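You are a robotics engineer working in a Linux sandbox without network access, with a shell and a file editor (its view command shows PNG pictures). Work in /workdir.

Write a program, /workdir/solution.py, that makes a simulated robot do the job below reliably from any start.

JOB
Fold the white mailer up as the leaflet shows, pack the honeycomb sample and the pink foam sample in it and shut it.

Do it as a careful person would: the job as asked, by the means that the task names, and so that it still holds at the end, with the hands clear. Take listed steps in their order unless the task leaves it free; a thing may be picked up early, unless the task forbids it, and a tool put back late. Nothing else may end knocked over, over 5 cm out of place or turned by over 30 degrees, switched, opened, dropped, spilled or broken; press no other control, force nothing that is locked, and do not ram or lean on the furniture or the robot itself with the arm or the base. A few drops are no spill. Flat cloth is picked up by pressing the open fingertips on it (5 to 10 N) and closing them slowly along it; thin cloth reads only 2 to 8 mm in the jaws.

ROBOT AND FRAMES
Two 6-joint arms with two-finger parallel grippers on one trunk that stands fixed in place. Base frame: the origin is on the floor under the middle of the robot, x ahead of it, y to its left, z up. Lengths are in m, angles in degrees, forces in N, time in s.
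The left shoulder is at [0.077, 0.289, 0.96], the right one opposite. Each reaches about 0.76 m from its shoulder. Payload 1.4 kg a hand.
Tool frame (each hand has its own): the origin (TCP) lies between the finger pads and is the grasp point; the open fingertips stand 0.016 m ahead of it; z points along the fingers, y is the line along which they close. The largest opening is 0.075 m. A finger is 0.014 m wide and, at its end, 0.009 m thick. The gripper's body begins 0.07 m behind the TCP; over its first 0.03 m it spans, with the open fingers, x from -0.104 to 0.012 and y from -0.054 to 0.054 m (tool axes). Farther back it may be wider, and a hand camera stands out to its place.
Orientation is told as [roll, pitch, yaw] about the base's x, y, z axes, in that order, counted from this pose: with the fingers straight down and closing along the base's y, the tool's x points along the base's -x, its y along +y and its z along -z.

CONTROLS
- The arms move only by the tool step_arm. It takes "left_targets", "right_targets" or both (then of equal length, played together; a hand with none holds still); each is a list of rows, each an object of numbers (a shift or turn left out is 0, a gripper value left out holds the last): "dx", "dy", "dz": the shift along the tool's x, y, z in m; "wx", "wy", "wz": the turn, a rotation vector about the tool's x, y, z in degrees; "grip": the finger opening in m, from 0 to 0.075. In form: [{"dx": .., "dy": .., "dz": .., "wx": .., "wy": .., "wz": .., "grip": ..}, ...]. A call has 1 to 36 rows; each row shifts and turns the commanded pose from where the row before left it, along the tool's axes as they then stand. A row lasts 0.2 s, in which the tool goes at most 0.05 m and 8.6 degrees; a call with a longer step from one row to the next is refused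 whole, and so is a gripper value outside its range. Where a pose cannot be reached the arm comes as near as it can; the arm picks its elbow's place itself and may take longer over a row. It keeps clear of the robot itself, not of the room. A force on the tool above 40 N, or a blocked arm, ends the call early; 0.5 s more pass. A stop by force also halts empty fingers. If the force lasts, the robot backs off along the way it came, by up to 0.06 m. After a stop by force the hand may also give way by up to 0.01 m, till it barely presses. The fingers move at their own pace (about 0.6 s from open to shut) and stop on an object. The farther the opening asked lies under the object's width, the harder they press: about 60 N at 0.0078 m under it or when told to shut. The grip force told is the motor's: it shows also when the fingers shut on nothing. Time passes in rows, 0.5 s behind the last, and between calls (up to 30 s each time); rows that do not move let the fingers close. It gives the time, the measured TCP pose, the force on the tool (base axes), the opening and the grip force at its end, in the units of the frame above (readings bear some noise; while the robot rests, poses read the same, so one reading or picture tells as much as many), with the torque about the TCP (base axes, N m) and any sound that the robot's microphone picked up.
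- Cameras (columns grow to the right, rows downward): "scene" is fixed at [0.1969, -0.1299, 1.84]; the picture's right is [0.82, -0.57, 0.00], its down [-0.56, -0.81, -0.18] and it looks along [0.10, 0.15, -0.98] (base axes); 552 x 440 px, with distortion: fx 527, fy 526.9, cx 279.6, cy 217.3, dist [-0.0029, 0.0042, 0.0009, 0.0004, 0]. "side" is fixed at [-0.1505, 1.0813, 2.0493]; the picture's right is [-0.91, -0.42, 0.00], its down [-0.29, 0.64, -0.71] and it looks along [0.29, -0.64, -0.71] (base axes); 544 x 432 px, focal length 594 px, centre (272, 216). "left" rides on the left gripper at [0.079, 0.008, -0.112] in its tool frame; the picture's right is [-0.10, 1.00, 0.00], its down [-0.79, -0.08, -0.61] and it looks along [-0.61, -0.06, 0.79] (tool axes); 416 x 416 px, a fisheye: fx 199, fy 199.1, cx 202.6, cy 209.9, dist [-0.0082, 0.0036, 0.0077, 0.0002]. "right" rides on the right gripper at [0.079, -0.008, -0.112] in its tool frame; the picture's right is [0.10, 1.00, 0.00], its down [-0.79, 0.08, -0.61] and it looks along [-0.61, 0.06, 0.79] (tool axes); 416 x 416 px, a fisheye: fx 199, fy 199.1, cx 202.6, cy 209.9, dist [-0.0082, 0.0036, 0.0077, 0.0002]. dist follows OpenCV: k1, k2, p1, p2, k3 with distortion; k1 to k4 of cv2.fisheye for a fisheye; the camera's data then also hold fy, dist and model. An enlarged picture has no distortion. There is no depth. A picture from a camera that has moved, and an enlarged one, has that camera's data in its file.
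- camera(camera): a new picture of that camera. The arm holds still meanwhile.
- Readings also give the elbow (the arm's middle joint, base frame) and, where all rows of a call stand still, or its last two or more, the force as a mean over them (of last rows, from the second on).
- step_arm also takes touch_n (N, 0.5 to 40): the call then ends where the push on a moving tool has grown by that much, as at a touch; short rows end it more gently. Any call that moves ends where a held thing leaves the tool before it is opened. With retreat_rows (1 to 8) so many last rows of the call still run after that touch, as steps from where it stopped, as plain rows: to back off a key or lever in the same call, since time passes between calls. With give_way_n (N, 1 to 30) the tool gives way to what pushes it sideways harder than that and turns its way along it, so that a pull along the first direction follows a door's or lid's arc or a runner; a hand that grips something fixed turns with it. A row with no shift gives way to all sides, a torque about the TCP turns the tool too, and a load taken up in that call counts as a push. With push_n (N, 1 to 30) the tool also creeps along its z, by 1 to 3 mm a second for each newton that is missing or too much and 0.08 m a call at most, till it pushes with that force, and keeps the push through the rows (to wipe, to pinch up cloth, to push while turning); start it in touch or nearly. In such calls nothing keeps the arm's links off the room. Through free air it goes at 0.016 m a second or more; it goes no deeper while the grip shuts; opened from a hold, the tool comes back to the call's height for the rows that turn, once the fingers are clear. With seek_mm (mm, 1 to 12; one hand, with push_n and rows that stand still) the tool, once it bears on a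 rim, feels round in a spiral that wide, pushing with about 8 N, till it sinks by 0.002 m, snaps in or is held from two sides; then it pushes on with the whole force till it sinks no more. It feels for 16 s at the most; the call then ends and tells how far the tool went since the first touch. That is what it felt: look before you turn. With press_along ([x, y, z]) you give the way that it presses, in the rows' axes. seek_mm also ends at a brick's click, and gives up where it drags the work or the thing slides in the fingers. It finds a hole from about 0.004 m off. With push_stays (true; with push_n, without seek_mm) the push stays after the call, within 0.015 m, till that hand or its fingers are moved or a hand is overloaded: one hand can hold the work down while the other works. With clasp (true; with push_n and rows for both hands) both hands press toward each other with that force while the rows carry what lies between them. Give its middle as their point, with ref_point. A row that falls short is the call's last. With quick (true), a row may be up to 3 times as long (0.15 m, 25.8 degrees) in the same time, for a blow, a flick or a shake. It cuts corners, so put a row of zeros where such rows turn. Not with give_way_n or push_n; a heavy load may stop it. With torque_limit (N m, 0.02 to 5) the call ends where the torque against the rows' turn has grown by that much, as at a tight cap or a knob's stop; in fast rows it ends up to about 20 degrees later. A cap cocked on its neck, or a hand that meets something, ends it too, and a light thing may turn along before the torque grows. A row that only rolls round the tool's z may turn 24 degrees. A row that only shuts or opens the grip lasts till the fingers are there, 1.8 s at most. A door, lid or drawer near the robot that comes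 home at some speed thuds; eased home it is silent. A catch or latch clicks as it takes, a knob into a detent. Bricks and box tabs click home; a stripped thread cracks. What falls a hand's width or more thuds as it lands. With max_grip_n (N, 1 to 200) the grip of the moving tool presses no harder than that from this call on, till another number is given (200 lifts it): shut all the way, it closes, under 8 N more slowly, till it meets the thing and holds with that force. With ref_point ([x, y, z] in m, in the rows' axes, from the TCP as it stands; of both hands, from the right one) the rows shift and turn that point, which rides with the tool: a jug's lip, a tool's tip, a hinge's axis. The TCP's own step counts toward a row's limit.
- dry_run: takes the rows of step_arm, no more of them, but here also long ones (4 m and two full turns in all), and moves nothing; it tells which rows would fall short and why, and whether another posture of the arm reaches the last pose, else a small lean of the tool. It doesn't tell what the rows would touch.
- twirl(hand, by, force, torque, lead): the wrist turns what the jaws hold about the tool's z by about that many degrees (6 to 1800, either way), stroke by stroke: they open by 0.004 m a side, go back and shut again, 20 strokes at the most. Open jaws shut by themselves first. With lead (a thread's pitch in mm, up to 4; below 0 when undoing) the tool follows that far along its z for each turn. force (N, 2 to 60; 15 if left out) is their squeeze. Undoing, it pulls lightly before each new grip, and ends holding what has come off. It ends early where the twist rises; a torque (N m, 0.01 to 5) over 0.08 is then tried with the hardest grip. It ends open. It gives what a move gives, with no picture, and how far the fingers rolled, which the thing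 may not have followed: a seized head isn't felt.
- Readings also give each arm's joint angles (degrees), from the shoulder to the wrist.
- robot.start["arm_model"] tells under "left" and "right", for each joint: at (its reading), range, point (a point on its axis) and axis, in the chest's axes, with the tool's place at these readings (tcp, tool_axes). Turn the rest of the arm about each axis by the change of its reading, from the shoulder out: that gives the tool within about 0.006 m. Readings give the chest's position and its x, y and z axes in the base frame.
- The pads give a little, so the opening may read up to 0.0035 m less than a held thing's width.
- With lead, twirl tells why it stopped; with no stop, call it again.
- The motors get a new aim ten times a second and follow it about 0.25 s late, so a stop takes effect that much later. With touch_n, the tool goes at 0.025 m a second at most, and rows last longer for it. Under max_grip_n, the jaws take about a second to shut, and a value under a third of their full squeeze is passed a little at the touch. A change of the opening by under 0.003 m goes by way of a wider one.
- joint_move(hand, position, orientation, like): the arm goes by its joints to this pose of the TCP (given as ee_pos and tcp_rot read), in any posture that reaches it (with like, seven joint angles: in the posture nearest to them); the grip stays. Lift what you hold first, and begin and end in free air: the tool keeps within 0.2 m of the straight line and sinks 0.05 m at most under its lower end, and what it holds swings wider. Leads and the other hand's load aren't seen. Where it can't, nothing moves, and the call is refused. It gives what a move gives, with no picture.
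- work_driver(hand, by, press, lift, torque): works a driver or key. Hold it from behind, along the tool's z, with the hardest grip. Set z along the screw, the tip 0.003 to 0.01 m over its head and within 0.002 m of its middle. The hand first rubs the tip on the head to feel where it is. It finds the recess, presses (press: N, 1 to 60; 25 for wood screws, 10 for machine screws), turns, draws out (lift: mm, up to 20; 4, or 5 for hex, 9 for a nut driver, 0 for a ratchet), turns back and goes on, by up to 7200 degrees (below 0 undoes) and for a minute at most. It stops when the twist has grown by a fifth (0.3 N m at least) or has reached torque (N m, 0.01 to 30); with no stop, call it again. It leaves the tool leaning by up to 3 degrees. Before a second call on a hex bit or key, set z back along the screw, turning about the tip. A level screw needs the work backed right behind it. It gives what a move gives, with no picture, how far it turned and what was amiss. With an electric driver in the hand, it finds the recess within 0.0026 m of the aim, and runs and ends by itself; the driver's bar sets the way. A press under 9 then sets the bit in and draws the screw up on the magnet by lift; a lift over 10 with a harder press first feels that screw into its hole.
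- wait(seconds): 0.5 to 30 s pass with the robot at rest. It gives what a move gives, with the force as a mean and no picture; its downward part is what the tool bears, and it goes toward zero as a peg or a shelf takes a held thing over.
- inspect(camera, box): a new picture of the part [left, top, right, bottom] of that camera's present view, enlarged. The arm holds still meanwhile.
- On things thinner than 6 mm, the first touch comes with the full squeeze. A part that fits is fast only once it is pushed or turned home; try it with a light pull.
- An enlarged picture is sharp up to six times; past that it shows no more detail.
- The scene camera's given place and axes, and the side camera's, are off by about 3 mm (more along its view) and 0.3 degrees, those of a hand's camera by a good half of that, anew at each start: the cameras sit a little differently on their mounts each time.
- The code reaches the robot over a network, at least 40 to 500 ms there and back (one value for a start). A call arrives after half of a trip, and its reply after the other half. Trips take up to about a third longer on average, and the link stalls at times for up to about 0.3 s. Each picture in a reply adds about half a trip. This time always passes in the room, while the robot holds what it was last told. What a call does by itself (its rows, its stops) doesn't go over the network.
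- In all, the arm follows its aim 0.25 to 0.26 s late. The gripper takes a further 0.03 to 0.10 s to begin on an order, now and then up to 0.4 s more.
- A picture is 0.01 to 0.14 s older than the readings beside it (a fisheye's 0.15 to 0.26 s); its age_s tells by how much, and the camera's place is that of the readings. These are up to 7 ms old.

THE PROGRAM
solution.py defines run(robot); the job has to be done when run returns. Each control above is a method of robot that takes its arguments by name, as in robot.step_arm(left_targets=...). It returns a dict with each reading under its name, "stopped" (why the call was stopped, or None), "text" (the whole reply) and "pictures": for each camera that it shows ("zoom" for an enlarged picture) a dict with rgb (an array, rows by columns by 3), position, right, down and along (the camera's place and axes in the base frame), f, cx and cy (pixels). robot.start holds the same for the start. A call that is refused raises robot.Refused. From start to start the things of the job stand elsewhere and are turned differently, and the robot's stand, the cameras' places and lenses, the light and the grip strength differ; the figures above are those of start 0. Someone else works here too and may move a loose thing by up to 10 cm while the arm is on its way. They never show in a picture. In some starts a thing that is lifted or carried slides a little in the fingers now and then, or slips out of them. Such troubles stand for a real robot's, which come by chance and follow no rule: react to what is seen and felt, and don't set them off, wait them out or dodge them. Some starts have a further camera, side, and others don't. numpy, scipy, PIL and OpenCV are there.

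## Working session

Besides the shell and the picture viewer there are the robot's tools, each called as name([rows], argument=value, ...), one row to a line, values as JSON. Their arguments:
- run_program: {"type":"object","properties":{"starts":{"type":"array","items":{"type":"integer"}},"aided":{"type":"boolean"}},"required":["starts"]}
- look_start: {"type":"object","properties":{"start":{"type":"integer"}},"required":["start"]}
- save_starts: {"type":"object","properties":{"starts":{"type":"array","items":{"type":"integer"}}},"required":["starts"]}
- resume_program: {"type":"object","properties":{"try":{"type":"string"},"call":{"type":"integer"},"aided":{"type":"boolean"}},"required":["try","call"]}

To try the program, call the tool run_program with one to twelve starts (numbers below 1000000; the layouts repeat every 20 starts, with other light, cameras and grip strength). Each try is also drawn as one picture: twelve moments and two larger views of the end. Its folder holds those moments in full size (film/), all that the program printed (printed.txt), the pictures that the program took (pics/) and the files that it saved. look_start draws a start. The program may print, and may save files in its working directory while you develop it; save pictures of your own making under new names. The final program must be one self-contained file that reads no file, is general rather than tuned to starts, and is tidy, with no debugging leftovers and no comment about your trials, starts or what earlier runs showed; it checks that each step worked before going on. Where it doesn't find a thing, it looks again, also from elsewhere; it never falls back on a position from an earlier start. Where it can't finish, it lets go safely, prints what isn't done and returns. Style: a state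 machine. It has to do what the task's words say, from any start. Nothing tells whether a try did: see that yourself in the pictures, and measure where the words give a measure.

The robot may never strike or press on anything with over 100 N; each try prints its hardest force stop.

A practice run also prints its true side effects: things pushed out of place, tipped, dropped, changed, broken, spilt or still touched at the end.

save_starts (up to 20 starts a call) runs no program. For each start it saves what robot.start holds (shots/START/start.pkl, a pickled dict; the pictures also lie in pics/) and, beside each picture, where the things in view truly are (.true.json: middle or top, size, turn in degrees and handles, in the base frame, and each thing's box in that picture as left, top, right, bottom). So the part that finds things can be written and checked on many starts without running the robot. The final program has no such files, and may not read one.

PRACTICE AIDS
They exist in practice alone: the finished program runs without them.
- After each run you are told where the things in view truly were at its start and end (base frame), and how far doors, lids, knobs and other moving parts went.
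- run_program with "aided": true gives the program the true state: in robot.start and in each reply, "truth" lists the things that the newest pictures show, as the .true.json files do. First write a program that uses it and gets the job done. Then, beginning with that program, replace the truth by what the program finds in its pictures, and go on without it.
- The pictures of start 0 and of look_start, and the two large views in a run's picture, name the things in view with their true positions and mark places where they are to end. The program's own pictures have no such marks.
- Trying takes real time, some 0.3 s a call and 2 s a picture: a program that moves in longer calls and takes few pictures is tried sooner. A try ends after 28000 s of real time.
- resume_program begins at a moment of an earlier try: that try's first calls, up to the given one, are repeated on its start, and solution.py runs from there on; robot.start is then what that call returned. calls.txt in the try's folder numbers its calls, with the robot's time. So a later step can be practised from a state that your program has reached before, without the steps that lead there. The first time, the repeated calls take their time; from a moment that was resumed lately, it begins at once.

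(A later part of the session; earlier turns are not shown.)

```bash
cd /workdir; ls; cat e.py; cat dd; cat lg; cat mk.py; cat dry.py
```

```text
cal.pkl
dd
dry.py
e.py
e_ears.py
e_flaps.py
e_front.py
e_front2.py
e_lift.py
e_pry.py
e_roll.py
e_sides.py
e_stage1.py
e_walls.py
e_wings.py
geo.py
k1.py
k2.py
k3.py
k4.py
k5.py
k6.py
kin0.py
lg
lib0.py
lib1.py
lib2.py
lib3.py
lib4.py
mk.py
model.py
off.py
opt.py
pics
rect.py
runs
sheet.py
shots
solution.py
start0
t1.py
t10.py
t11.py
t12.py
t13.py
t14.py
t2.py
t3.py
t4.py
t5.py
t6.py
t7.py
t8.py
t9.py
tab.py
top.py
v
vis0.py
def roof(b,h,S,la,t,rf=32,rl=28,tilt=None,g=None,lift=0,f=0):
    A=S|{'lid':la,'tuck':t}; pf=on('tuck',A,0,209.9+rf,-1.4); pr=on('lid',A,0,209.9-rl,-1.4); d=pr-pf
    a=np.degrees(np.arctan2(d[2],d[1])) if tilt is None else tilt; y=np.array([0,cosd(a),sind(a)]); R=O(SIDE[h]*90,0,a)
    if g is None: g=np.linalg.norm(d); c=(pf+pr)/2
    elif la<30: c=pf+y*(g/2+6)
    else: c=pr-y*g/2
    return b.X(c+UP*lift,R,g,(0,0,-f))
def run(robot):
    b=Bot(robot); h='left'; S={'front':91,'back':87,'wingL':94,'wingR':94}|{k+s:90 for k in('fear','bear','outer','top','inner') for s in'LR'}; b.truebox()
    K={0:(0,61,dict(tilt=-15,g=64,f=.5)),1:(3,75,dict(tilt=-15,g=64,f=2)),2:(7,87,dict(tilt=-15,g=64,f=3.5)),3:(12,95,dict(tilt=-15,g=64,f=4)),4:(19,93,dict(tilt=-15,g=56,f=3.5)),
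       5:(27,90,dict(f=3)),6:(35,90,dict(f=2.5)),7:(43,97,dict(f=2.5)),8:(49,114,dict(f=2.5)),9:(56,114,dict(f=2.5)),10:(63,112,dict(f=2.5)),
       11:(66,105,dict(tilt=15,g=48,f=3.5)),12:(72,100,dict(tilt=0,g=70,f=4)),13:(80,95,dict(tilt=0,g=70,f=5)),14:(88,90,dict(tilt=0,g=70,f=6)),15:(94,90,dict(tilt=0,g=70,f=8))}
    F=lambda i,**k:roof(b,h,S,K[i][0],K[i][1],**(K[i][2]|k)); A=lambda i:S|{'lid':K[i][0],'tuck':K[i][1]}; b.ang=A(0)
    b.go(left=[b.X((-130,0,215),O(-60,0,-5)),F(0,lift=45,f=0),F(0,lift=8,f=0)],v=.03,w=8); b.settle(h); b.st('above',h)
    x=track(b,h,F,range(9),A,cap=7,tol=.005,v=.005); b.zoom('side',b.P(0,0,70),.17); b.save('roof')
    x=track(b,h,F,range(9,16),A,cap=11,tol=.005,v=.004,extra=x); b.zoom('side',b.P(0,0,70),.17); b.wait(12); b.st('held',h)
    b.go(left=[F(14,f=0,lift=3),F(14,f=0,lift=40)],v=.005); b.st('rest',h); b.go(left=[home(b,h)],v=.03,w=8); b.wait(20); b.st('later'); b.zoom('side',b.P(0,0,70),.17); b.zoom('scene',b.P(0,0,70),.17); b.save('shut')
#!/bin/bash
python dry.py $1 $2 | sed -E 's/ [lr]\.shank\/[a-zA-Z]+=[-0-9]+@[0-9]+//g' | grep -v '^[0-9]* {[^}]*} *$' | cut -c1-200 | head -${3:-25}; python mk.py $1 $2
#!/bin/bash
cat $(ls -d runs/* | tail -1)/log.txt | sed -E "s/ r\[[- 0-9]*\] F/ F/g; s/ +/ /g; s/\[ /[/g; s/ (${1:-xx})[LR]?=[-0-9]+//g; s/the commanded pose is now the measured one//" | cut -c1-220
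import sys,glob,pickle,os
lib=os.environ.get('LIB','lib4.py'); st='STATE=None\n'
if len(sys.argv)>2:
    run=sorted(glob.glob(f'runs/{sys.argv[1]}*'))[-1]; d=open(f'{run}/{sys.argv[2]}.ck','rb').read(); st=f'STATE={d!r}\n'; print('resume',run,'call',pickle.loads(d)['n'])
open('solution.py','w').write(st+open(lib).read()+open('e.py').read())
"""offline run of e.py: kinematics + clearances only.  usage: dry.py [RUN ckpt] ; b.ang = planned panel angles"""
import sys,glob,pickle,os,geo,numpy as np
STATE=None
if len(sys.argv)>2: STATE=open(sorted(glob.glob(f'runs/{sys.argv[1]}*'))[-1]+f'/{sys.argv[2]}.ck','rb').read()
exec(open(os.environ.get('LIB','lib4.py')).read().replace("TXT=open('log.txt','w')","TXT=sys.stdout")); exec(open('e.py').read())
LIVE=False
class R_:
    start=pickle.load(open('shots/19/start.pkl','rb'))
_go=Bot.go; Bot.send=lambda s,*a,**k:None
for n in('settle','pic','zoom','show','angles','save','wait','look','st','truebox','relook','sync','again'): setattr(Bot,n,lambda s,*a,**k:None)
def go(s,left=None,right=None,**kw):
    ways={h:x for h,x in(('left',left),('right',right)) if x}; n=max(map(len,ways.values())); worst={}; bt=(999,); qs={h:[] for h in ways}
    for i in range(n):
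        _go(s,**{h:[x[min(i,len(x)-1)]] for h,x in ways.items()},**kw); parts={}
        for h in HANDS:
            a=s.A[h]; w=ways[h][min(i,len(ways[h])-1)] if h in ways else None
            if w and w[2] is not None: a.g=w[2]
            parts[h]=geo.armpts(a.K,a.qd+a.off,a.g); a.q=a.qd.copy()
            if h in ways:
                for k,P in geo.armpts(a.K,a.qc,a.g).items():
                    d=np.maximum(P[:,0]-.169,P[:,2]-.845).min()*1000
                    if d<10: worst[f'{h[0]}.CMD{k}/slab']=min(worst.get(f'{h[0]}.CMD{k}/slab',(99,)),(round(d),i))
            if h in ways: qs[h].append(np.degrees(a.qd))
            A=s.ang[min(i,len(s.ang)-1)] if isinstance(getattr(s,'ang',{}),list) else getattr(s,'ang',{})
            for (k,p),d in geo.clear(globals(),parts[h],s.c,s.Rb,A).items():
                k='f' if k in('f+','f-') else k
                if k=='shank' and p=='front' and parts[h]['f'][:,2].min()<.785 and abs(s.loc(a.tip()[0])[1]+51.5)<4: continue
                if k=='shank' and a.g<.02 and d>-2: continue
                if d<(-4 if k=='f' and p!='slab' else 3 if k=='shank' and p!='slab' else 7): key=f'{h[0]}.{k}/{p}'; worst[key]=min(worst.get(key,(99,)),(round(d),i))
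        bt=min(bt,geo.between(parts['left'],parts['right'])+(i,))
    lim=any(np.abs(np.array(q)[:,3]).max()>82 or np.abs(np.array(q)[:,5]).max()>110 or np.abs(np.array(q)[:,4]-90).max()>82 or np.array(q)[:,2].min()<25 or np.array(q)[:,2].max()>170 for q in qs.values())
    if worst or lim or bt[0]<35 or os.environ.get('ALL'): print(sys._getframe(1).f_lineno,{h[0]:' '.join(f'{a:.0f}..{b:.0f}' for a,b in zip(np.min(q,0)[2:],np.max(q,0)[2:])) for h,q in qs.items()},' '.join(f'{k}={d}@{i}' for k,(d,i) in worst.items()),bt if bt[0]<35 else '')
Bot.go=go
run(R_())
```

```bash
cd /workdir; cat lib4.py
```

```text
import numpy as np, pickle, cv2
from scipy.spatial.transform import Rotation as Rot
from scipy.optimize import least_squares
np.set_printoptions(precision=4,suppress=True,linewidth=200)
LIVE=True
R0=np.diag([-1.,1,-1]); HANDS=('left','right')
def rpy2R(a): return Rot.from_euler('xyz',a,degrees=True).as_matrix()@R0
def R2rpy(R): return Rot.from_matrix(R@R0).as_euler('xyz',degrees=True)
def rv(v): return cv2.Rodrigues(np.radians(np.array(v,float)))[0]
def rexp(v): return cv2.Rodrigues(np.array(v,float))[0]
def rlog(R): return Rot.from_matrix(R).as_rotvec()
def unit(v): v=np.array(v,float); return v/np.linalg.norm(v)
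TXT=open('log.txt','w')
def say(*a): print(*a,file=TXT,flush=True)
JI=[0,1,3,4,5,6]
def axrot(a,t):
    K=np.array([[0,-a[2],a[1]],[a[2],0,-a[0]],[-a[1],a[0],0]]); return np.eye(3)+np.sin(t)*K+(1-np.cos(t))*K@K
class Kin:
    def __init__(s,start,h):
        m=start['arm_model'][h]; C=np.array(start['chest axes']).T; o=np.array(start['chest position'])
        s.q0=np.radians(m['at'])[JI]; s.lim=np.radians(m['range'])[JI]
        s.pt=np.array(m['point'])[JI]@C.T+o; a=np.array(m['axis'])[JI]@C.T; s.ax=a/np.linalg.norm(a,axis=1)[:,None]
        s.p0=C@m['tcp']+o; u,_,vt=np.linalg.svd(C@np.array(m['tool_axes']).T); s.R0=u@vt
    def fk(s,q,full=False):
        R=np.eye(3); t=np.zeros(3); pts=np.zeros((6,3)); axs=np.zeros((6,3))
        for j in range(6):
            pts[j]=R@s.pt[j]+t; axs[j]=R@s.ax[j]; R=R@axrot(s.ax[j],q[j]-s.q0[j]); t=pts[j]-R@s.pt[j]
        p=R@s.p0+t; R=R@s.R0
        if full: return p,R,np.vstack([np.cross(axs,p-pts).T,axs.T]),pts
        return p,R
    def ik(s,p,R,q,n=30):
        q=np.array(q,float)
        for i in range(n):
            pq,Rq,J,_=s.fk(q,True); e=np.r_[p-pq,Rot.from_matrix(R@Rq.T).as_rotvec()*.2]; J[3:]*=.2
            if np.linalg.norm(e)<2e-5: break
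            d=J.T@np.linalg.solve(J@J.T+1e-5*np.eye(6),e); q=np.clip(q+d*min(1,.4/np.abs(d).max()),s.lim[:,0],s.lim[:,1])
        return q,np.linalg.norm(e)
HALF=[(0,-99.7),(6,-101.3),(9.5,-105),(11,-110.7),(96.2,-110.7),(96.2,-108.8),(118,-107),(143,-92.7),(143,-59),(139,-54.8),(138,-53.9),(158.7,-53.2),(158.7,-49),(222,-46),(222,-10),(224.7,-8),(224.7,8),(222,10),(222,46),(158.7,49),(158.7,53.2),(138,53.9),(139,55),(143,59),(143,93),(118,107.5),(96,109),(96,115),(104,118),(113,124),(122,133),(130,145),(137.3,156.5),(137.3,187.3),(88,204.5),(88,211.5),(82.8,211.5),(82.8,243),(81.5,251),(76.5,258),(69,263),(61,264.5),(0,264.5)]
OUT=np.array(HALF+[(-u,v) for u,v in HALF[-2:0:-1]])/1000
def samples(poly,step,minlen=0.008):
    P=[];N=[]
    for a,b in zip(poly,np.roll(poly,-1,0)):
        L=np.linalg.norm(b-a)
        if L<minlen: continue
        n=max(1,int(L/step)); t=(b-a)/L
        for i in range(n): P.append(a+(b-a)*(i+.5)/n); N.append([t[1],-t[0]])
    return np.array(P),np.array(N)
def project(c,P,pos=None,Rc=None):
    if pos is None: pos=np.array(c['position']); Rc=camR(c)
    q=(P-pos)@Rc
    if c.get('model')=='fisheye':
        r=np.hypot(q[...,0],q[...,1])+1e-12; t=np.arctan2(r,q[...,2]); k=c['dist']; t2=t*t
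        s=t*(1+t2*(k[0]+t2*(k[1]+t2*(k[2]+t2*k[3]))))/r; x=q[...,0]*s; y=q[...,1]*s
    else:
        z=np.maximum(q[...,2],1e-6); x=q[...,0]/z; y=q[...,1]/z
        if c.get('dist') is not None:
            k=c['dist']; r2=x*x+y*y; s=1+r2*(k[0]+r2*(k[1]+r2*k[4]))
            x,y=x*s+2*k[2]*x*y+k[3]*(r2+2*x*x),y*s+k[2]*(r2+2*y*y)+2*k[3]*x*y
    return np.stack([x*c['f']+c['cx'],y*c.get('fy',c['f'])+c['cy']],-1)
def camR(c):
    u,_,vt=np.linalg.svd(np.array([c['right'],c['down'],c['along']]).T); return u@vt
def classes(rgb):
    im=rgb.astype(np.float32)+1; R,G,B=im[...,0],im[...,1],im[...,2]
    gr=np.log(G/R); lum=np.log(G)
    m=(gr>0.13)&(G>40)&(G>B*0.95)
    g0=np.median(gr[m]); l0=np.median(lum[m])
    w=(lum>l0+0.35)&(np.abs(np.log(B/G))<0.3)&(gr>-0.2); gw=np.median(gr[w]); lw=np.median(lum[w])
    t=np.clip((gr-gw)/(g0-gw),0,1)
    table=np.clip(t*3-1,0,1)*np.clip((lum-l0+1.0)*3,0,1)
    card=np.clip(2-t*3,0,1)*np.clip((lum-l0)*5,0,1)
    return card,table,R
def samp(im,xy): return cv2.remap(im,xy[...,0].astype(np.float32),xy[...,1].astype(np.float32),cv2.INTER_LINEAR,borderValue=0)
def fit_cam(c,P,N,pos,Rc,ranges=(25,18,12,8,5,3,3,2.5)):
    card,table,R=classes(c['rgb']); pos0=pos.copy()
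    for rg in ranges:
        out=((pos-P)*N).sum(1)>0; Q=P.copy(); Q[out,2]-=0.0028
        x=project(c,Q,pos,Rc); T=np.cross([0,0,1.],N); t=project(c,Q+T*1e-3,pos,Rc)-x; n=np.stack([t[:,1],-t[:,0]],1); n/=np.linalg.norm(n,axis=1)[:,None]
        n*=np.sign(((project(c,Q+N*1e-3,pos,Rc)-x)*n).sum(1))[:,None]
        Q[out,2]+=0.0014; x=project(c,Q,pos,Rc)
        s=np.arange(-rg,rg+.01,.5); X=x[:,None]+s[None,:,None]*n[:,None]; nn=n[:,None]
        gr=samp(R,X-nn*.75)-samp(R,X+nn*.75)
        sc=samp(card,X-nn*2.5)*samp(table,X+nn*2.5)*gr
        k=np.clip((sc*np.exp(-.5*(s/rg)**2)).argmax(1),1,len(s)-2); i=np.arange(len(x)); ok=sc[i,k]>8
        a,b,d=gr[i,k-1],gr[i,k],gr[i,k+1]; off=s[k]+.5*np.clip((a-d)/(2*(a-2*b+d)-1e-6),-1,1)
        J=np.zeros((len(x),6))
        for j in range(6):
            e=np.zeros(6); e[j]=1e-4
            J[:,j]=((project(c,Q,pos+e[:3],Rot.from_rotvec(e[3:]).as_matrix()@Rc)-x)*n).sum(1)/1e-4
        d=np.zeros(6); sg=max(rg/5,.5)
        for it in range(6):
            r=off-J@d; w=ok/(1+(r/sg)**2)**(1 if it<3 else 2)
            H=J.T@(J*w[:,None])/sg**2+np.diag([1/.01**2]*3+[1/.1**2]*3)
            d=np.linalg.solve(H,J.T@(w*off)/sg**2)
        pos=pos+d[:3]; Rc=Rot.from_rotvec(d[3:]).as_matrix()@Rc
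    good=ok&(np.abs(r)<1)
    return pos,Rc,int(good.sum()),float(np.sqrt(np.mean(r[good]**2))),np.sqrt(np.diag(np.linalg.inv(H))),(x+n*off[:,None])[good]
def blank_pts(cx,cy,yaw):
    P,N=samples(OUT,0.005); Rb=rv([0,0,yaw])
    return np.c_[P,np.zeros(len(P))]@Rb.T+[cx,cy,0.7428],np.c_[N,np.zeros(len(N))]@Rb.T
PLAY=np.radians([.33,1.05,.7,.7,.75,.5]); KP=np.array([80,80,80,10,10,10.]); TIP=np.array([0,0,.016])
class Arm:
    def __init__(s,start,h):
        s.h=h; s.K=Kin(start,h); s.off=np.zeros(6); s.mount=np.zeros(6); s.side=np.zeros(6); s.push=np.zeros(6); s.trim=np.zeros(6)
        c=start['pictures'][h]; p,R=np.array(start[h+'_ee_pos']),rpy2R(start[h+'_tcp_rot']); s.cp=R.T@(c['position']-p); s.cR=R.T@camR(c)
        s.read(start); s.cmd=(p,R); s.qd=s.q.copy(); s.ext=s.q.copy()
    def read(s,r):
        h=s.h; s.q=s.K.ik(np.array(r[h+'_ee_pos']),rpy2R(r[h+'_tcp_rot']),np.radians(r[h+'_joint angles'])[JI])[0]; s.F=np.array(r[h+'_wrist_force']); s.g=r[h+'_grip_width']; s.gf=r[h+'_gripper_force']
    def tip(s,q=None):
        p,R=s.K.fk((s.q if q is None else q)+s.off); return p+R@TIP,R
    def cam(s,q=None,off=None,mount=None):
        m=s.mount if mount is None else mount; p,R=s.K.fk((s.q if q is None else q)+(s.off if off is None else off)); return p+R@(s.cp+m[:3]),R@rexp(m[3:])@s.cR
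    def solve(s,p,R,q=None):
        q,e=s.K.ik(p-R@TIP,R,(s.qd if q is None else q)+s.off); return q-s.off,e
    def force(s):
        p,R,J,_=s.K.fk(s.q,True); A=(J[:3]+np.cross(J[3:].T,R@TIP).T).T; w=1/(PLAY*KP)
        return np.linalg.lstsq(A*w[:,None],(s.q-s.qc+PLAY*s.side)*KP*w,rcond=None)[0]
    def command(s,q,push):
        for j in range(6):
            d=q[j]-s.ext[j]
            if d*s.side[j]>0: s.ext[j]=q[j]
            elif abs(d)>.001: s.side[j]=np.sign(d); s.ext[j]=q[j]
        s.qd=q; s.push=push
        p,R,J,_=s.K.fk(q,True)
        s.qc=np.clip(q+PLAY*s.side+s.trim+J.T@np.r_[push[:3],np.cross(R@TIP,push[:3])+push[3:]]/KP,s.K.lim[:,0]+.01,s.K.lim[:,1]-.01)
        return s.K.fk(s.qc)
def W(p,R,g=None,f=(0,0,0)): return (np.array(p,float),R,g,np.r_[f,0,0,0][:6].astype(float))
class Bot:
    def __init__(s,robot):
        s.r=robot; s.last=robot.start
        if STATE:
            s.A={h:Arm.__new__(Arm) for h in HANDS}
            for a in s.A.values(): a.K=Kin.__new__(Kin)
            s.load(); s.take(robot.start); s.n-=1
            if 'stops so far' in robot.start['text']: say('REPLAY HAD STOPS')
            for h in HANDS: s.again(h)
            return
        s.A={h:Arm(robot.start,h) for h in HANDS}; s.obs=[]; s.T={}; s.take(robot.start); s.n=0
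        s.fixed={k:{a:(b if a!='rgb' else b[:,:,:0]) for a,b in c.items()} for k,c in robot.start['pictures'].items() if k in('scene','side')}
    def take(s,r):
        s.last=r; s.n=getattr(s,'n',0)+1
        if 'left_ee_pos' in r:
            for a in s.A.values(): a.read(r)
        s.clicks=getattr(s,'clicks',0)+('click' in r['text'])
        for t in r.get('truth',[]): s.T[t['name'].replace('white mailer ','')]=t
        return r
    def sync(s,h,p=None,R=None):
        a=s.A[h]
        if p is None: q=a.q
        else: q=a.solve(np.array(p),R,a.q)[0]
        p,R=a.K.fk(q); s.take(s.r.joint_move(hand=h,position=list(map(float,p)),orientation=list(map(float,R2rpy(R)))))
        a.cmd=(p,R); a.qd=q.copy(); a.ext=q.copy(); a.side[:]=0; a.push=np.zeros(6); a.qc=q.copy()
    def again(s,h):
        a=s.A[h]; s.take(s.r.joint_move(hand=h,position=list(map(float,a.cmd[0])),orientation=list(map(float,R2rpy(a.cmd[1])))))
    def send(s,poses,hold=0,**kw):
        n=len(next(iter(poses.values()))); i=0; stops=0
        while i<n:
            rows={h:[] for h in poses}; src=[]
            while i<n:
                k=1
                for h in poses:
                    (p,R),g=poses[h][i]; p0,R0_=s.A[h].cmd; k=max(k,int(np.ceil(max(np.linalg.norm(p-p0)/.048,np.linalg.norm(rlog(R0_.T@R))/.146))))
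                if src and len(src)+k+(hold if i==n-1 else 0)>36: break
                for h in poses:
                    (p,R),g=poses[h][i]; p0,Ra=s.A[h].cmd; w=rlog(Ra.T@R)/k
                    for j in range(k):
                        d=(Ra@rexp(w*j)).T@(p-p0)/k; row=dict(zip(('dx','dy','dz','wx','wy','wz'),map(float,np.r_[d,np.degrees(w)])))
                        if g is not None and g!=getattr(s.A[h],'order',None): row['grip']=s.A[h].order=float(g)
                        rows[h].append(row)
                    s.A[h].cmd=(p,R)
                src+=[i]*k; i+=1
            if i==n:
                for h in rows: rows[h]+=[{}]*hold
            r=s.take(s.r.step_arm(**{h+'_targets':x for h,x in rows.items()},**kw))
            t=[l for l in r['text'].split('\n') if not l.startswith(('left_','right_','chest','time','left joints','right joints','stops so far'))]
            if t: say('   !',s.n,t)
            if 'out of reach' in r['text']: raise RuntimeError('reach')
            if r['stopped']:
                s.st('STOP',*HANDS); stops+=1
                if stops>(3 if 'held' in r['stopped'] else 0): raise RuntimeError('stopped')
                i=src[min(int(r['stopped'].split()[3]),len(src))-1]
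                for h in HANDS:
                    a=s.A[h]; a.order=None
                    if h in rows: a.cmd=poses[h][max(i-1,0)][0]
                    r=s.take(s.r.joint_move(hand=h,position=list(map(float,a.cmd[0])),orientation=list(map(float,R2rpy(a.cmd[1]))))); say('   jm',h,r['stopped'],r['time'])
                s.st('again',*HANDS)
    def go(s,left=None,right=None,v=.02,w=5,hold=2,**kw):
        ways={h:x for h,x in(('left',left),('right',right)) if x}; poses={h:[] for h in ways}
        for i in range(max(map(len,ways.values()))):
            seg={}; n=1
            for h,x in ways.items():
                a=s.A[h]; p0,Ra=a.tip(a.qd); p,R,g,f=x[min(i,len(x)-1)]; dr=rlog(Ra.T@R); seg[h]=(p0,Ra,a.push,p,dr,g,f)
                n=max(n,int(np.ceil(max(np.linalg.norm(p-p0)/v,np.degrees(np.linalg.norm(dr))/w,np.linalg.norm((f-a.push)[:3])/3)-.01)))
            for h,(p0,Ra,f0,p,dr,g,f) in seg.items():
                a=s.A[h]
                for k in range(1,n+1):
                    q,e=a.solve(p0+(p-p0)*k/n,Ra@rexp(dr*k/n))
                    if e>.001 and k==n: say('   ! ik short',h,round(e*1000,1),np.degrees(q).round())
                    poses[h].append((a.command(q,f0+(f-f0)*k/n),g))
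        s.send(poses,hold,**kw)
    def settle(s,*hands,n=2,tol=.0015):
        for it in range(n):
            poses={}
            for h in hands:
                a=s.A[h]; e=a.qd-a.q
                if np.linalg.norm(a.tip()[0]-a.tip(a.qd)[0])<tol: continue
                for j in range(6):
                    if abs(e[j])<.002: continue
                    if np.sign(e[j])==a.side[j]: a.trim[j]+=e[j]
                    else: a.side[j]=np.sign(e[j]); a.trim[j]=0
                poses[h]=[(a.command(a.qd,a.push),None)]
            if not poses: break
            s.send(poses,2)
        for h in hands: s.A[h].trim[:]=0
    def pic(s,h):
        c=s.take(s.r.camera(camera=h))['pictures'][h]; a=s.A[h]; R=camR(c)@a.cR.T
        c['q']=a.K.ik(np.array(c['position'])-R@a.cp,R,a.q)[0]; return c
    def zoom(s,cam,P,half):
        c=s.fixed[cam]; x,y=project(c,np.array(P)); a=half/np.linalg.norm(np.array(P)-c['position'])*c['f']; H,W=c['rgb'].shape[:2]
        return s.take(s.r.inspect(camera=cam,box=[int(max(0,x-a)),int(max(0,y-a*.8)),int(min(W,x+a)),int(min(H,y+a*.8))]))['pictures']['zoom']
    def setbox(s,x,y,yaw): s.box=np.array([x,y,yaw]); s.c=np.array([x,y,.74]); s.Rb=rv([0,0,yaw])
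    def truth(s):
        T={short(t['name'].replace('white mailer ','')):t for t in s.last.get('truth',[])}; m=s.T['white mailer']; x0=np.r_[m['centre'][:2],m['yaw']]
        A=s.tang(); O=[((0,0),m['centre'][:2])]
        for k,p in(('front',(0,-51.5)),('back',(0,51.5)),('outerL',(-98.4,0)),('outerR',(98.4,0)),('topL',(-157.2,0)),('topR',(157.2,0)),('innerL',(-164,0)),('innerR',(164,0)),('lid',(0,110.4)),('tuck',(0,209.9))):
            if k in T: O.append((on(k,A,*p)[:2]/1000,T[k]['pivot'][:2]))
        return least_squares(lambda x:np.r_[np.concatenate([rv([0,0,x[2]])[:2,:2]@p+x[:2]-q for p,q in O]),(x[2]-x0[2])*.001],x0).x
    def tang(s): return {short(k):t['now'] for k,t in s.T.items() if 'now' in t}
    def truebox(s):
        x=s.truth()
        if hasattr(s,'gauge'): a,b=s.gauge; x=np.r_[b[:2]+rv([0,0,b[2]-a[2]])[:2,:2]@(x-a)[:2],x[2]+b[2]-a[2]]
        s.setbox(*x)
    def st(s,tag,*hands):
        old=s.box; s.truebox(); new=s.box; s.setbox(*old)
        say(s.n,tag,*[f'{h[0]}{s.loc(s.A[h].tip()[0])} r{np.degrees(s.Rb.T@rlog(s.A[h].tip()[1]@s.A[h].tip(s.A[h].qd)[1].T)).round().astype(int)} F{(s.Rb.T@s.A[h].force()).round(1)} Fr{np.linalg.norm(s.A[h].F):.0f} g{s.A[h].g*1000:.1f}/{s.A[h].gf:.0f}' for h in hands],' '.join(f'{k}={a:.0f}' for k,a in s.tang().items() if abs(a)>1.5),'| box',s.loc(np.r_[new[:2],.74])[:2],round(new[2]-old[2],1),s.T['white mailer']['tilt'] or '')
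    def P(s,u,v,z): return s.c+s.Rb@[u/1000,v/1000,z/1000]
    def O(s,spin=0,lean=(0,0)):
        """lean: (toward +u, toward +v) of the pointing direction, deg; spin about vertical first"""
        return s.Rb@rv([lean[1],-lean[0],0])@rv([0,0,90+spin])@R0
    def B(s,u,v,z,spin=0,lean=(0,0),g=None,f=(0,0,0)): return W(s.P(u,v,z),s.O(spin,lean),g,s.Rb@np.array(f,float))
    def X(s,p,R,g=None,f=(0,0,0),m=(0,0,0)): return W(s.P(*p),s.Rb@R,None if g is None else g/1000,np.r_[s.Rb@np.array(f,float),s.Rb@np.array(m,float)])
    def wait(s,t):
        while t>0: s.take(s.r.wait(seconds=min(t,30))); t-=30
    def loc(s,p): return (s.Rb.T@(p-s.c)*1000).round(1)
    def look(s,h):
        c=s.pic(h); P,N=blank_pts(*s.box); pos,Rc,n,rms,sd,X=fit_cam(c,P,N,*s.A[h].cam(c['q']))
        if n>100: s.obs.append((h,c['q'],s.Rb.T@(pos-s.c),s.Rb.T@Rc))
        say('look',h,n,round(rms,2),((pos-s.A[h].cam(c['q'])[0])*1000).round(1))
    def relook(s,h):
        s.look(h); h,q,p,R=s.obs[-1]; pm,Rm=s.A[h].cam(q); Rb=Rm@R.T; c=pm-Rb@p; s.setbox(c[0],c[1],np.degrees(np.arctan2(Rb[1,0],Rb[0,0]))); say('box now',s.box,c[2])
    def calibrate(s):
        pr=np.array(([.03]*6+[.0015]*3+[.003]*3)*2+[.01,.01,1.]); b0=s.box.copy()
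        def f(x):
            Rb=rv([0,0,b0[2]+x[26]]); c=np.r_[b0[:2]+x[24:26],.74]; r=[x/pr]
            for h,q,p,R in s.obs:
                y=x[:12] if h=='left' else x[12:24]; pm,Rm=s.A[h].cam(q,y[:6],y[6:]); r+=[(c+Rb@p-pm)/.0006,rlog(Rb@R@Rm.T)/.003]
            return np.concatenate(r)
        x=least_squares(f,np.zeros(27),loss='soft_l1',f_scale=2).x; s.setbox(*(b0+x[24:]))
        for h,y in zip(HANDS,(x[:12],x[12:24])): s.A[h].off=y[:6]; s.A[h].mount=y[6:]; say('cal',h,np.degrees(y[:6]).round(2),(y[6:9]*1e3).round(1))
        say('box',s.box,x[24:],'rms',f(x)[27:].std().round(2))
    def show(s,h,tag=''):
        a=s.A[h]; p,R=a.tip(); say(s.n,tag,h[0],'tip',s.loc(p),'err',(s.Rb.T@(p-a.tip(a.qd)[0])*1000).round(1),'F',(s.Rb.T@a.F).round(1),'Fe',(s.Rb.T@a.force()).round(1),'g',round(a.g*1000,1))
    def angles(s,*names):
        T={t['name'].replace('white mailer ',''):t for t in s.last.get('truth',[])}; m=T.get('white mailer')
        say('    box',m and '%s %s %s'%(s.loc(np.array(m['centre'])),m['yaw'],m['tilt']),{short(k):t['now'] for k,t in T.items() if 'now' in t and abs(t['now'])>.5})
    def load(s):
        d=pickle.loads(STATE); A=d.pop('A'); s.__dict__.update(d)
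        for h in HANDS:
            k=A[h].pop('K'); s.A[h].__dict__.update(A[h]); s.A[h].K.__dict__.update(k)
    def save(s,name): say('CKPT',name,s.n); pickle.dump({k:v for k,v in s.__dict__.items() if k not in('r','last')}|{'A':{h:a.__dict__|{'K':a.K.__dict__} for h,a in s.A.items()}},open(name+'.ck','wb'))
def startup(b):
    b.truebox()
    for h in HANDS: b.sync(h)
    park={'left':W([.3,.42,.95],R0,0),'right':W([.28,-.27,.95],R0,0)}
    b.go(left=[park['left']],right=[park['right']],v=.04,w=8)
    for h,sg in(('left',-1),('right',1)):
        for u,v,z,sp,lean in[(80,60,130,0,(-15,10)),(150,0,70,40,(-35,0)),(40,100,70,-50,(0,10)),(0,20,60,0,(0,30)),(60,90,60,70,(-20,10))]:
            b.go(**{h:[b.B(sg*u,v,z,sg*sp,(sg*lean[0],lean[1]))]},v=.04,w=8,hold=5); b.look(h)
        b.go(**{h:[park[h]]},v=.04,w=8)
    t=b.truth(); b.calibrate(); b.gauge=(t,b.box.copy()); return park
def short(k):
    w=k.split(); sd={'left':'L','right':'R'}.get(w[0],'')
    if sd: w=w[1:]
    return (w[0][0]+'ear' if w[-1]=='ear' else w[-1] if w[-1] in('top','wing') else w[0])+sd
def mirror(poly,su=1,sv=1): return [(su*u,sv*v) for u,v in poly]
def rect(u0,u1,v0,v1): return [(u0,v0),(u1,v0),(u1,v1),(u0,v1)]
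EAR=[(95,54.8),(139,54.8),(143,59),(143,93),(118,107.3),(95,109)]
WING=[(87.2,114),(96,115),(104,118),(113,124),(122,133),(130,145),(137.3,156.5),(137.3,187.3),(87.2,204.5)]
TUCK=[(82.8,209.9),(82.8,243),(81.5,251),(76.5,258),(69,263),(61,264.5)]
PANELS={'base':(None,(0,0),(1,0),rect(-98.4,98.4,-51.5,51.5)),
 'front':('base',(0,-51.5),(-1,0),rect(-95,95,-110.7,-51.5)),
 'back':('base',(0,51.5),(1,0),rect(-95,95,51.5,110.4)),
 'lid':('back',(0,110.4),(1,0),rect(-87.2,87.2,110.4,209.9)),
 'tuck':('lid',(0,209.9),(1,0),TUCK+mirror(TUCK,-1)[::-1])}
for _s,_k in((-1,'L'),(1,'R')):
    PANELS.update({'fear'+_k:('front',(_s*95,0),(0,-_s),mirror(EAR,_s,-1)),'bear'+_k:('back',(_s*95,0),(0,-_s),mirror(EAR,_s)),
     'outer'+_k:('base',(_s*98.4,0),(0,-_s),mirror(rect(98.4,157.2,-53.2,53.2),_s)),'top'+_k:('outer'+_k,(_s*157.2,0),(0,-_s),mirror(rect(157.2,164,-49,49),_s)),
     'inner'+_k:('top'+_k,(_s*164,0),(0,-_s),mirror([(164,-49),(222,-46),(222,46),(164,49)],_s)),'wing'+_k:('lid',(_s*87.2,0),(0,-_s),mirror(WING,_s))})
def frame(name,ang):
    """flat coords (mm, z from card mid-plane) -> box coords (mm, z from table)"""
    par,pv,ax,_=PANELS[name]
    if par is None: return np.eye(3),np.array([0,0,1.4])
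    R,t=frame(par,ang); r=axrot((ax[0],ax[1],0),np.radians(ang.get(name,0))); p=np.array([pv[0],pv[1],0.])
    return R@r,t+R@(p-r@p)
def on(name,ang,u,v,z=0):
    R,t=frame(name,ang); return R@[u,v,z]+t
def aim(z,x):
    z=unit(z); y=unit(np.cross(z,x)); return np.c_[np.cross(y,z),y,z]
def sind(a): return np.sin(np.radians(a))
def cosd(a): return np.cos(np.radians(a))

def drag(b,goal):
    for it in range(3):
        b.truebox(); d=goal-b.box; say('drag',b.box)
        if np.linalg.norm(d[:2])<.01 and abs(d[2])<2.5: return
        x0=b.box.copy(); H=lambda s,z,f=(0,0,0):b.B(s*128,0,z,0,(-s*25,0),0,f)
        b.go(left=[H(-1,70),H(-1,15)],right=[H(1,70),H(1,15)],v=.04,w=8)
        b.go(left=[H(-1,6),H(-1,4,(0,0,-9))],right=[H(1,6),H(1,4,(0,0,-9))],v=.008); ways={'left':[],'right':[]}
        n=int(max(np.linalg.norm(d[:2])/.008,abs(d[2])/3))+1
        for k in range(n+1):
            for h,s in(('left',-1),('right',1)):
                b.setbox(*(x0+d*(k+1)/n)); p1=H(s,4)[0]; b.setbox(*(x0+d*k/n)); p,R,g,f=H(s,4); ways[h].append(W(p,R,g,unit(p1-p)*4.5+[0,0,-9]))
        b.go(**ways); b.st('dragged','left','right'); P={h:b.A[h].tip() for h in HANDS}
        b.go(**{h:[W(P[h][0],ways[h][-1][1],0,(0,0,-7)),W(P[h][0]+[0,0,.004],ways[h][-1][1]),W(P[h][0]+[0,0,.05],ways[h][-1][1])] for h in HANDS})
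    b.truebox()

def O(spin=0,lu=0,lv=0): return rv([lv,-lu,0])@rv([0,0,90+spin])@R0
UP=np.array([0,0,1.])
I=np.interp
def press(b,h,w,f=(0,0,-14),high=.05):
    p,R,g,_=w; b.go(**{h:[(p+[0,0,high],R,g,_),(p+[0,0,.006],R,g,_)]},v=.03,w=8); b.go(**{h:[W(p,R,g,(0,0,-3)),W(p,R,g,b.Rb@np.array(f,float))]},v=.008); b.st('hold',h)
def unpress(b,h,w,*more):
    p,R,g,_=w; b.go(**{h:[W(p,R,g,(0,0,-3)),W(p+[0,0,.002],R,g),W(p+[0,0,.03],R,g),*more]},v=.03,w=8)
def steps(b,h,fn,T,ang,every=1,**kw):
    for i in range(0,len(T),every):
        b.ang=[ang(t) for t in T[i:i+every]]; b.go(**{h:[fn(t) for t in T[i:i+every]]},**kw); b.st(T[i:i+every][-1],h)
    b.ang=b.ang[-1]
def TA(b,k,default): return b.tang()[k] if LIVE else default
def eye(b,h):
    """true tip minus model tip (world)"""
    if not LIVE: return np.zeros(3)
    a=b.A[h]; c=b.pic(h); P,N=blank_pts(*b.box); p0,R0_=a.cam(c['q']); pos,Rc,n,rms,sd,X=fit_cam(c,P,N,p0,R0_); t=a.tip(c['q'])[0]; e=pos+Rc@R0_.T@(t-p0)
    say('    eye',n,b.loc(e),(sd[:3]*1e3).round(1)); return e-t
def engage(b,h,p,R,d,n=6.,high=.05,see=True):
    a=b.A[h]; q=p-d*.005; b.go(**{h:[W(q+UP*high,R,0),W(q+UP*.016,R)]},v=.03,w=8); b.go(**{h:[W(q+UP*.012,R)]},v=.003,hold=3)
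    if see: e=eye(b,h); p=p-e; q=q-e
    b.go(**{h:[W(q+UP*.005,R)]},v=.003); b.settle(h,tol=.001); b.st('hover',h)
    b.go(**{h:[W(q-UP*.001,R),W(q-UP*.001,R,None,-4*UP)]},v=.004); b.st('down',h)
    if not LIVE: return p
    for i in range(5):
        c,Rc=a.tip(); b.go(**{h:[W(c+d*.002,R,None,n*d-3.5*UP)]},v=.002); e=a.tip()[0]; b.st('slide',h)
        if (e-c)@d<.001:
            if (p-e)@d<.001: break
            n+=1.5
    return e

SIDE={'left':-1,'right':1}; OTHER={'left':'right','right':'left'}
def home(b,h,g=0): s=SIDE[h]; return b.B(s*230,-10,130,0,(-s*25,5),g)
def wallgrip(b,h,up=0,g=0,f=0,dv=0):
    u,R=(55,O(90,-30,0)) if h=='right' else (-50,O(-90,15,0))
    return b.X(np.array([u,-51.5+dv,32])-R[:,2]*up,R,g,(0,0,-f))
def grab(b,h,f=8,goal=None):
    G=lambda *a,**k:b.go(**{h:[wallgrip(b,h,*x) for x in a]},**k)
    G((70,45,0,-6),v=.03,w=8); G((0,45,0,-5),v=.012); G((0,12,0,-3),(0,0,0),v=.002,hold=3)
    if goal is not None:
        b.setbox(*goal); G((0,0,1),v=.01,w=3); b.settle(h)
    G((0,0,f)); b.st('grabbed',h); b.truebox()
def letgo(b,h):
    G=lambda *a,**k:b.go(**{h:[wallgrip(b,h,*x) for x in a]},**k)
    G((0,0,0),(0,40,0,-2),hold=2); G((70,40,0,-6)); b.go(**{h:[home(b,h)]},v=.03,w=8)

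def ride(b,h):
    """box rides with hand h from now on: returns updater"""
    p0,Ra=b.A[h].tip(); x0=b.box.copy()
    def up():
        p,R=b.A[h].tip(); a=np.degrees(rlog(R@Ra.T)[2]); c=p+rv([0,0,a])@(np.r_[x0[:2],.74]-p0); b.setbox(c[0],c[1],x0[2]+a)
    return up
def track(b,h,fn,T,ang,up=None,cap=6,tol=.004,gain=.6,extra=None,**kw):
    a=b.A[h]; x=np.zeros(3) if extra is None else extra
    for t in T:
        b.ang=ang(t)
        for it in range(4):
            if up and LIVE: up()
            p,R,g,f=fn(t); F=f[:3]+x; F*=min(1,cap/(np.linalg.norm(F)+1e-9)); x=F-f[:3]
            b.go(**{h:[(p,R,g,np.r_[F,f[3:]])]},**kw); b.st(t,h); e=p-a.tip()[0]
            _,Rq,J,_=a.K.fk(a.q,True); Jv=J[:3]+np.cross(J[3:].T,Rq@TIP).T; x=x+gain*np.linalg.solve(Jv/KP@Jv.T+np.eye(3)*.001,e)
            if np.linalg.norm(e)<tol or not LIVE: break
    return x
```

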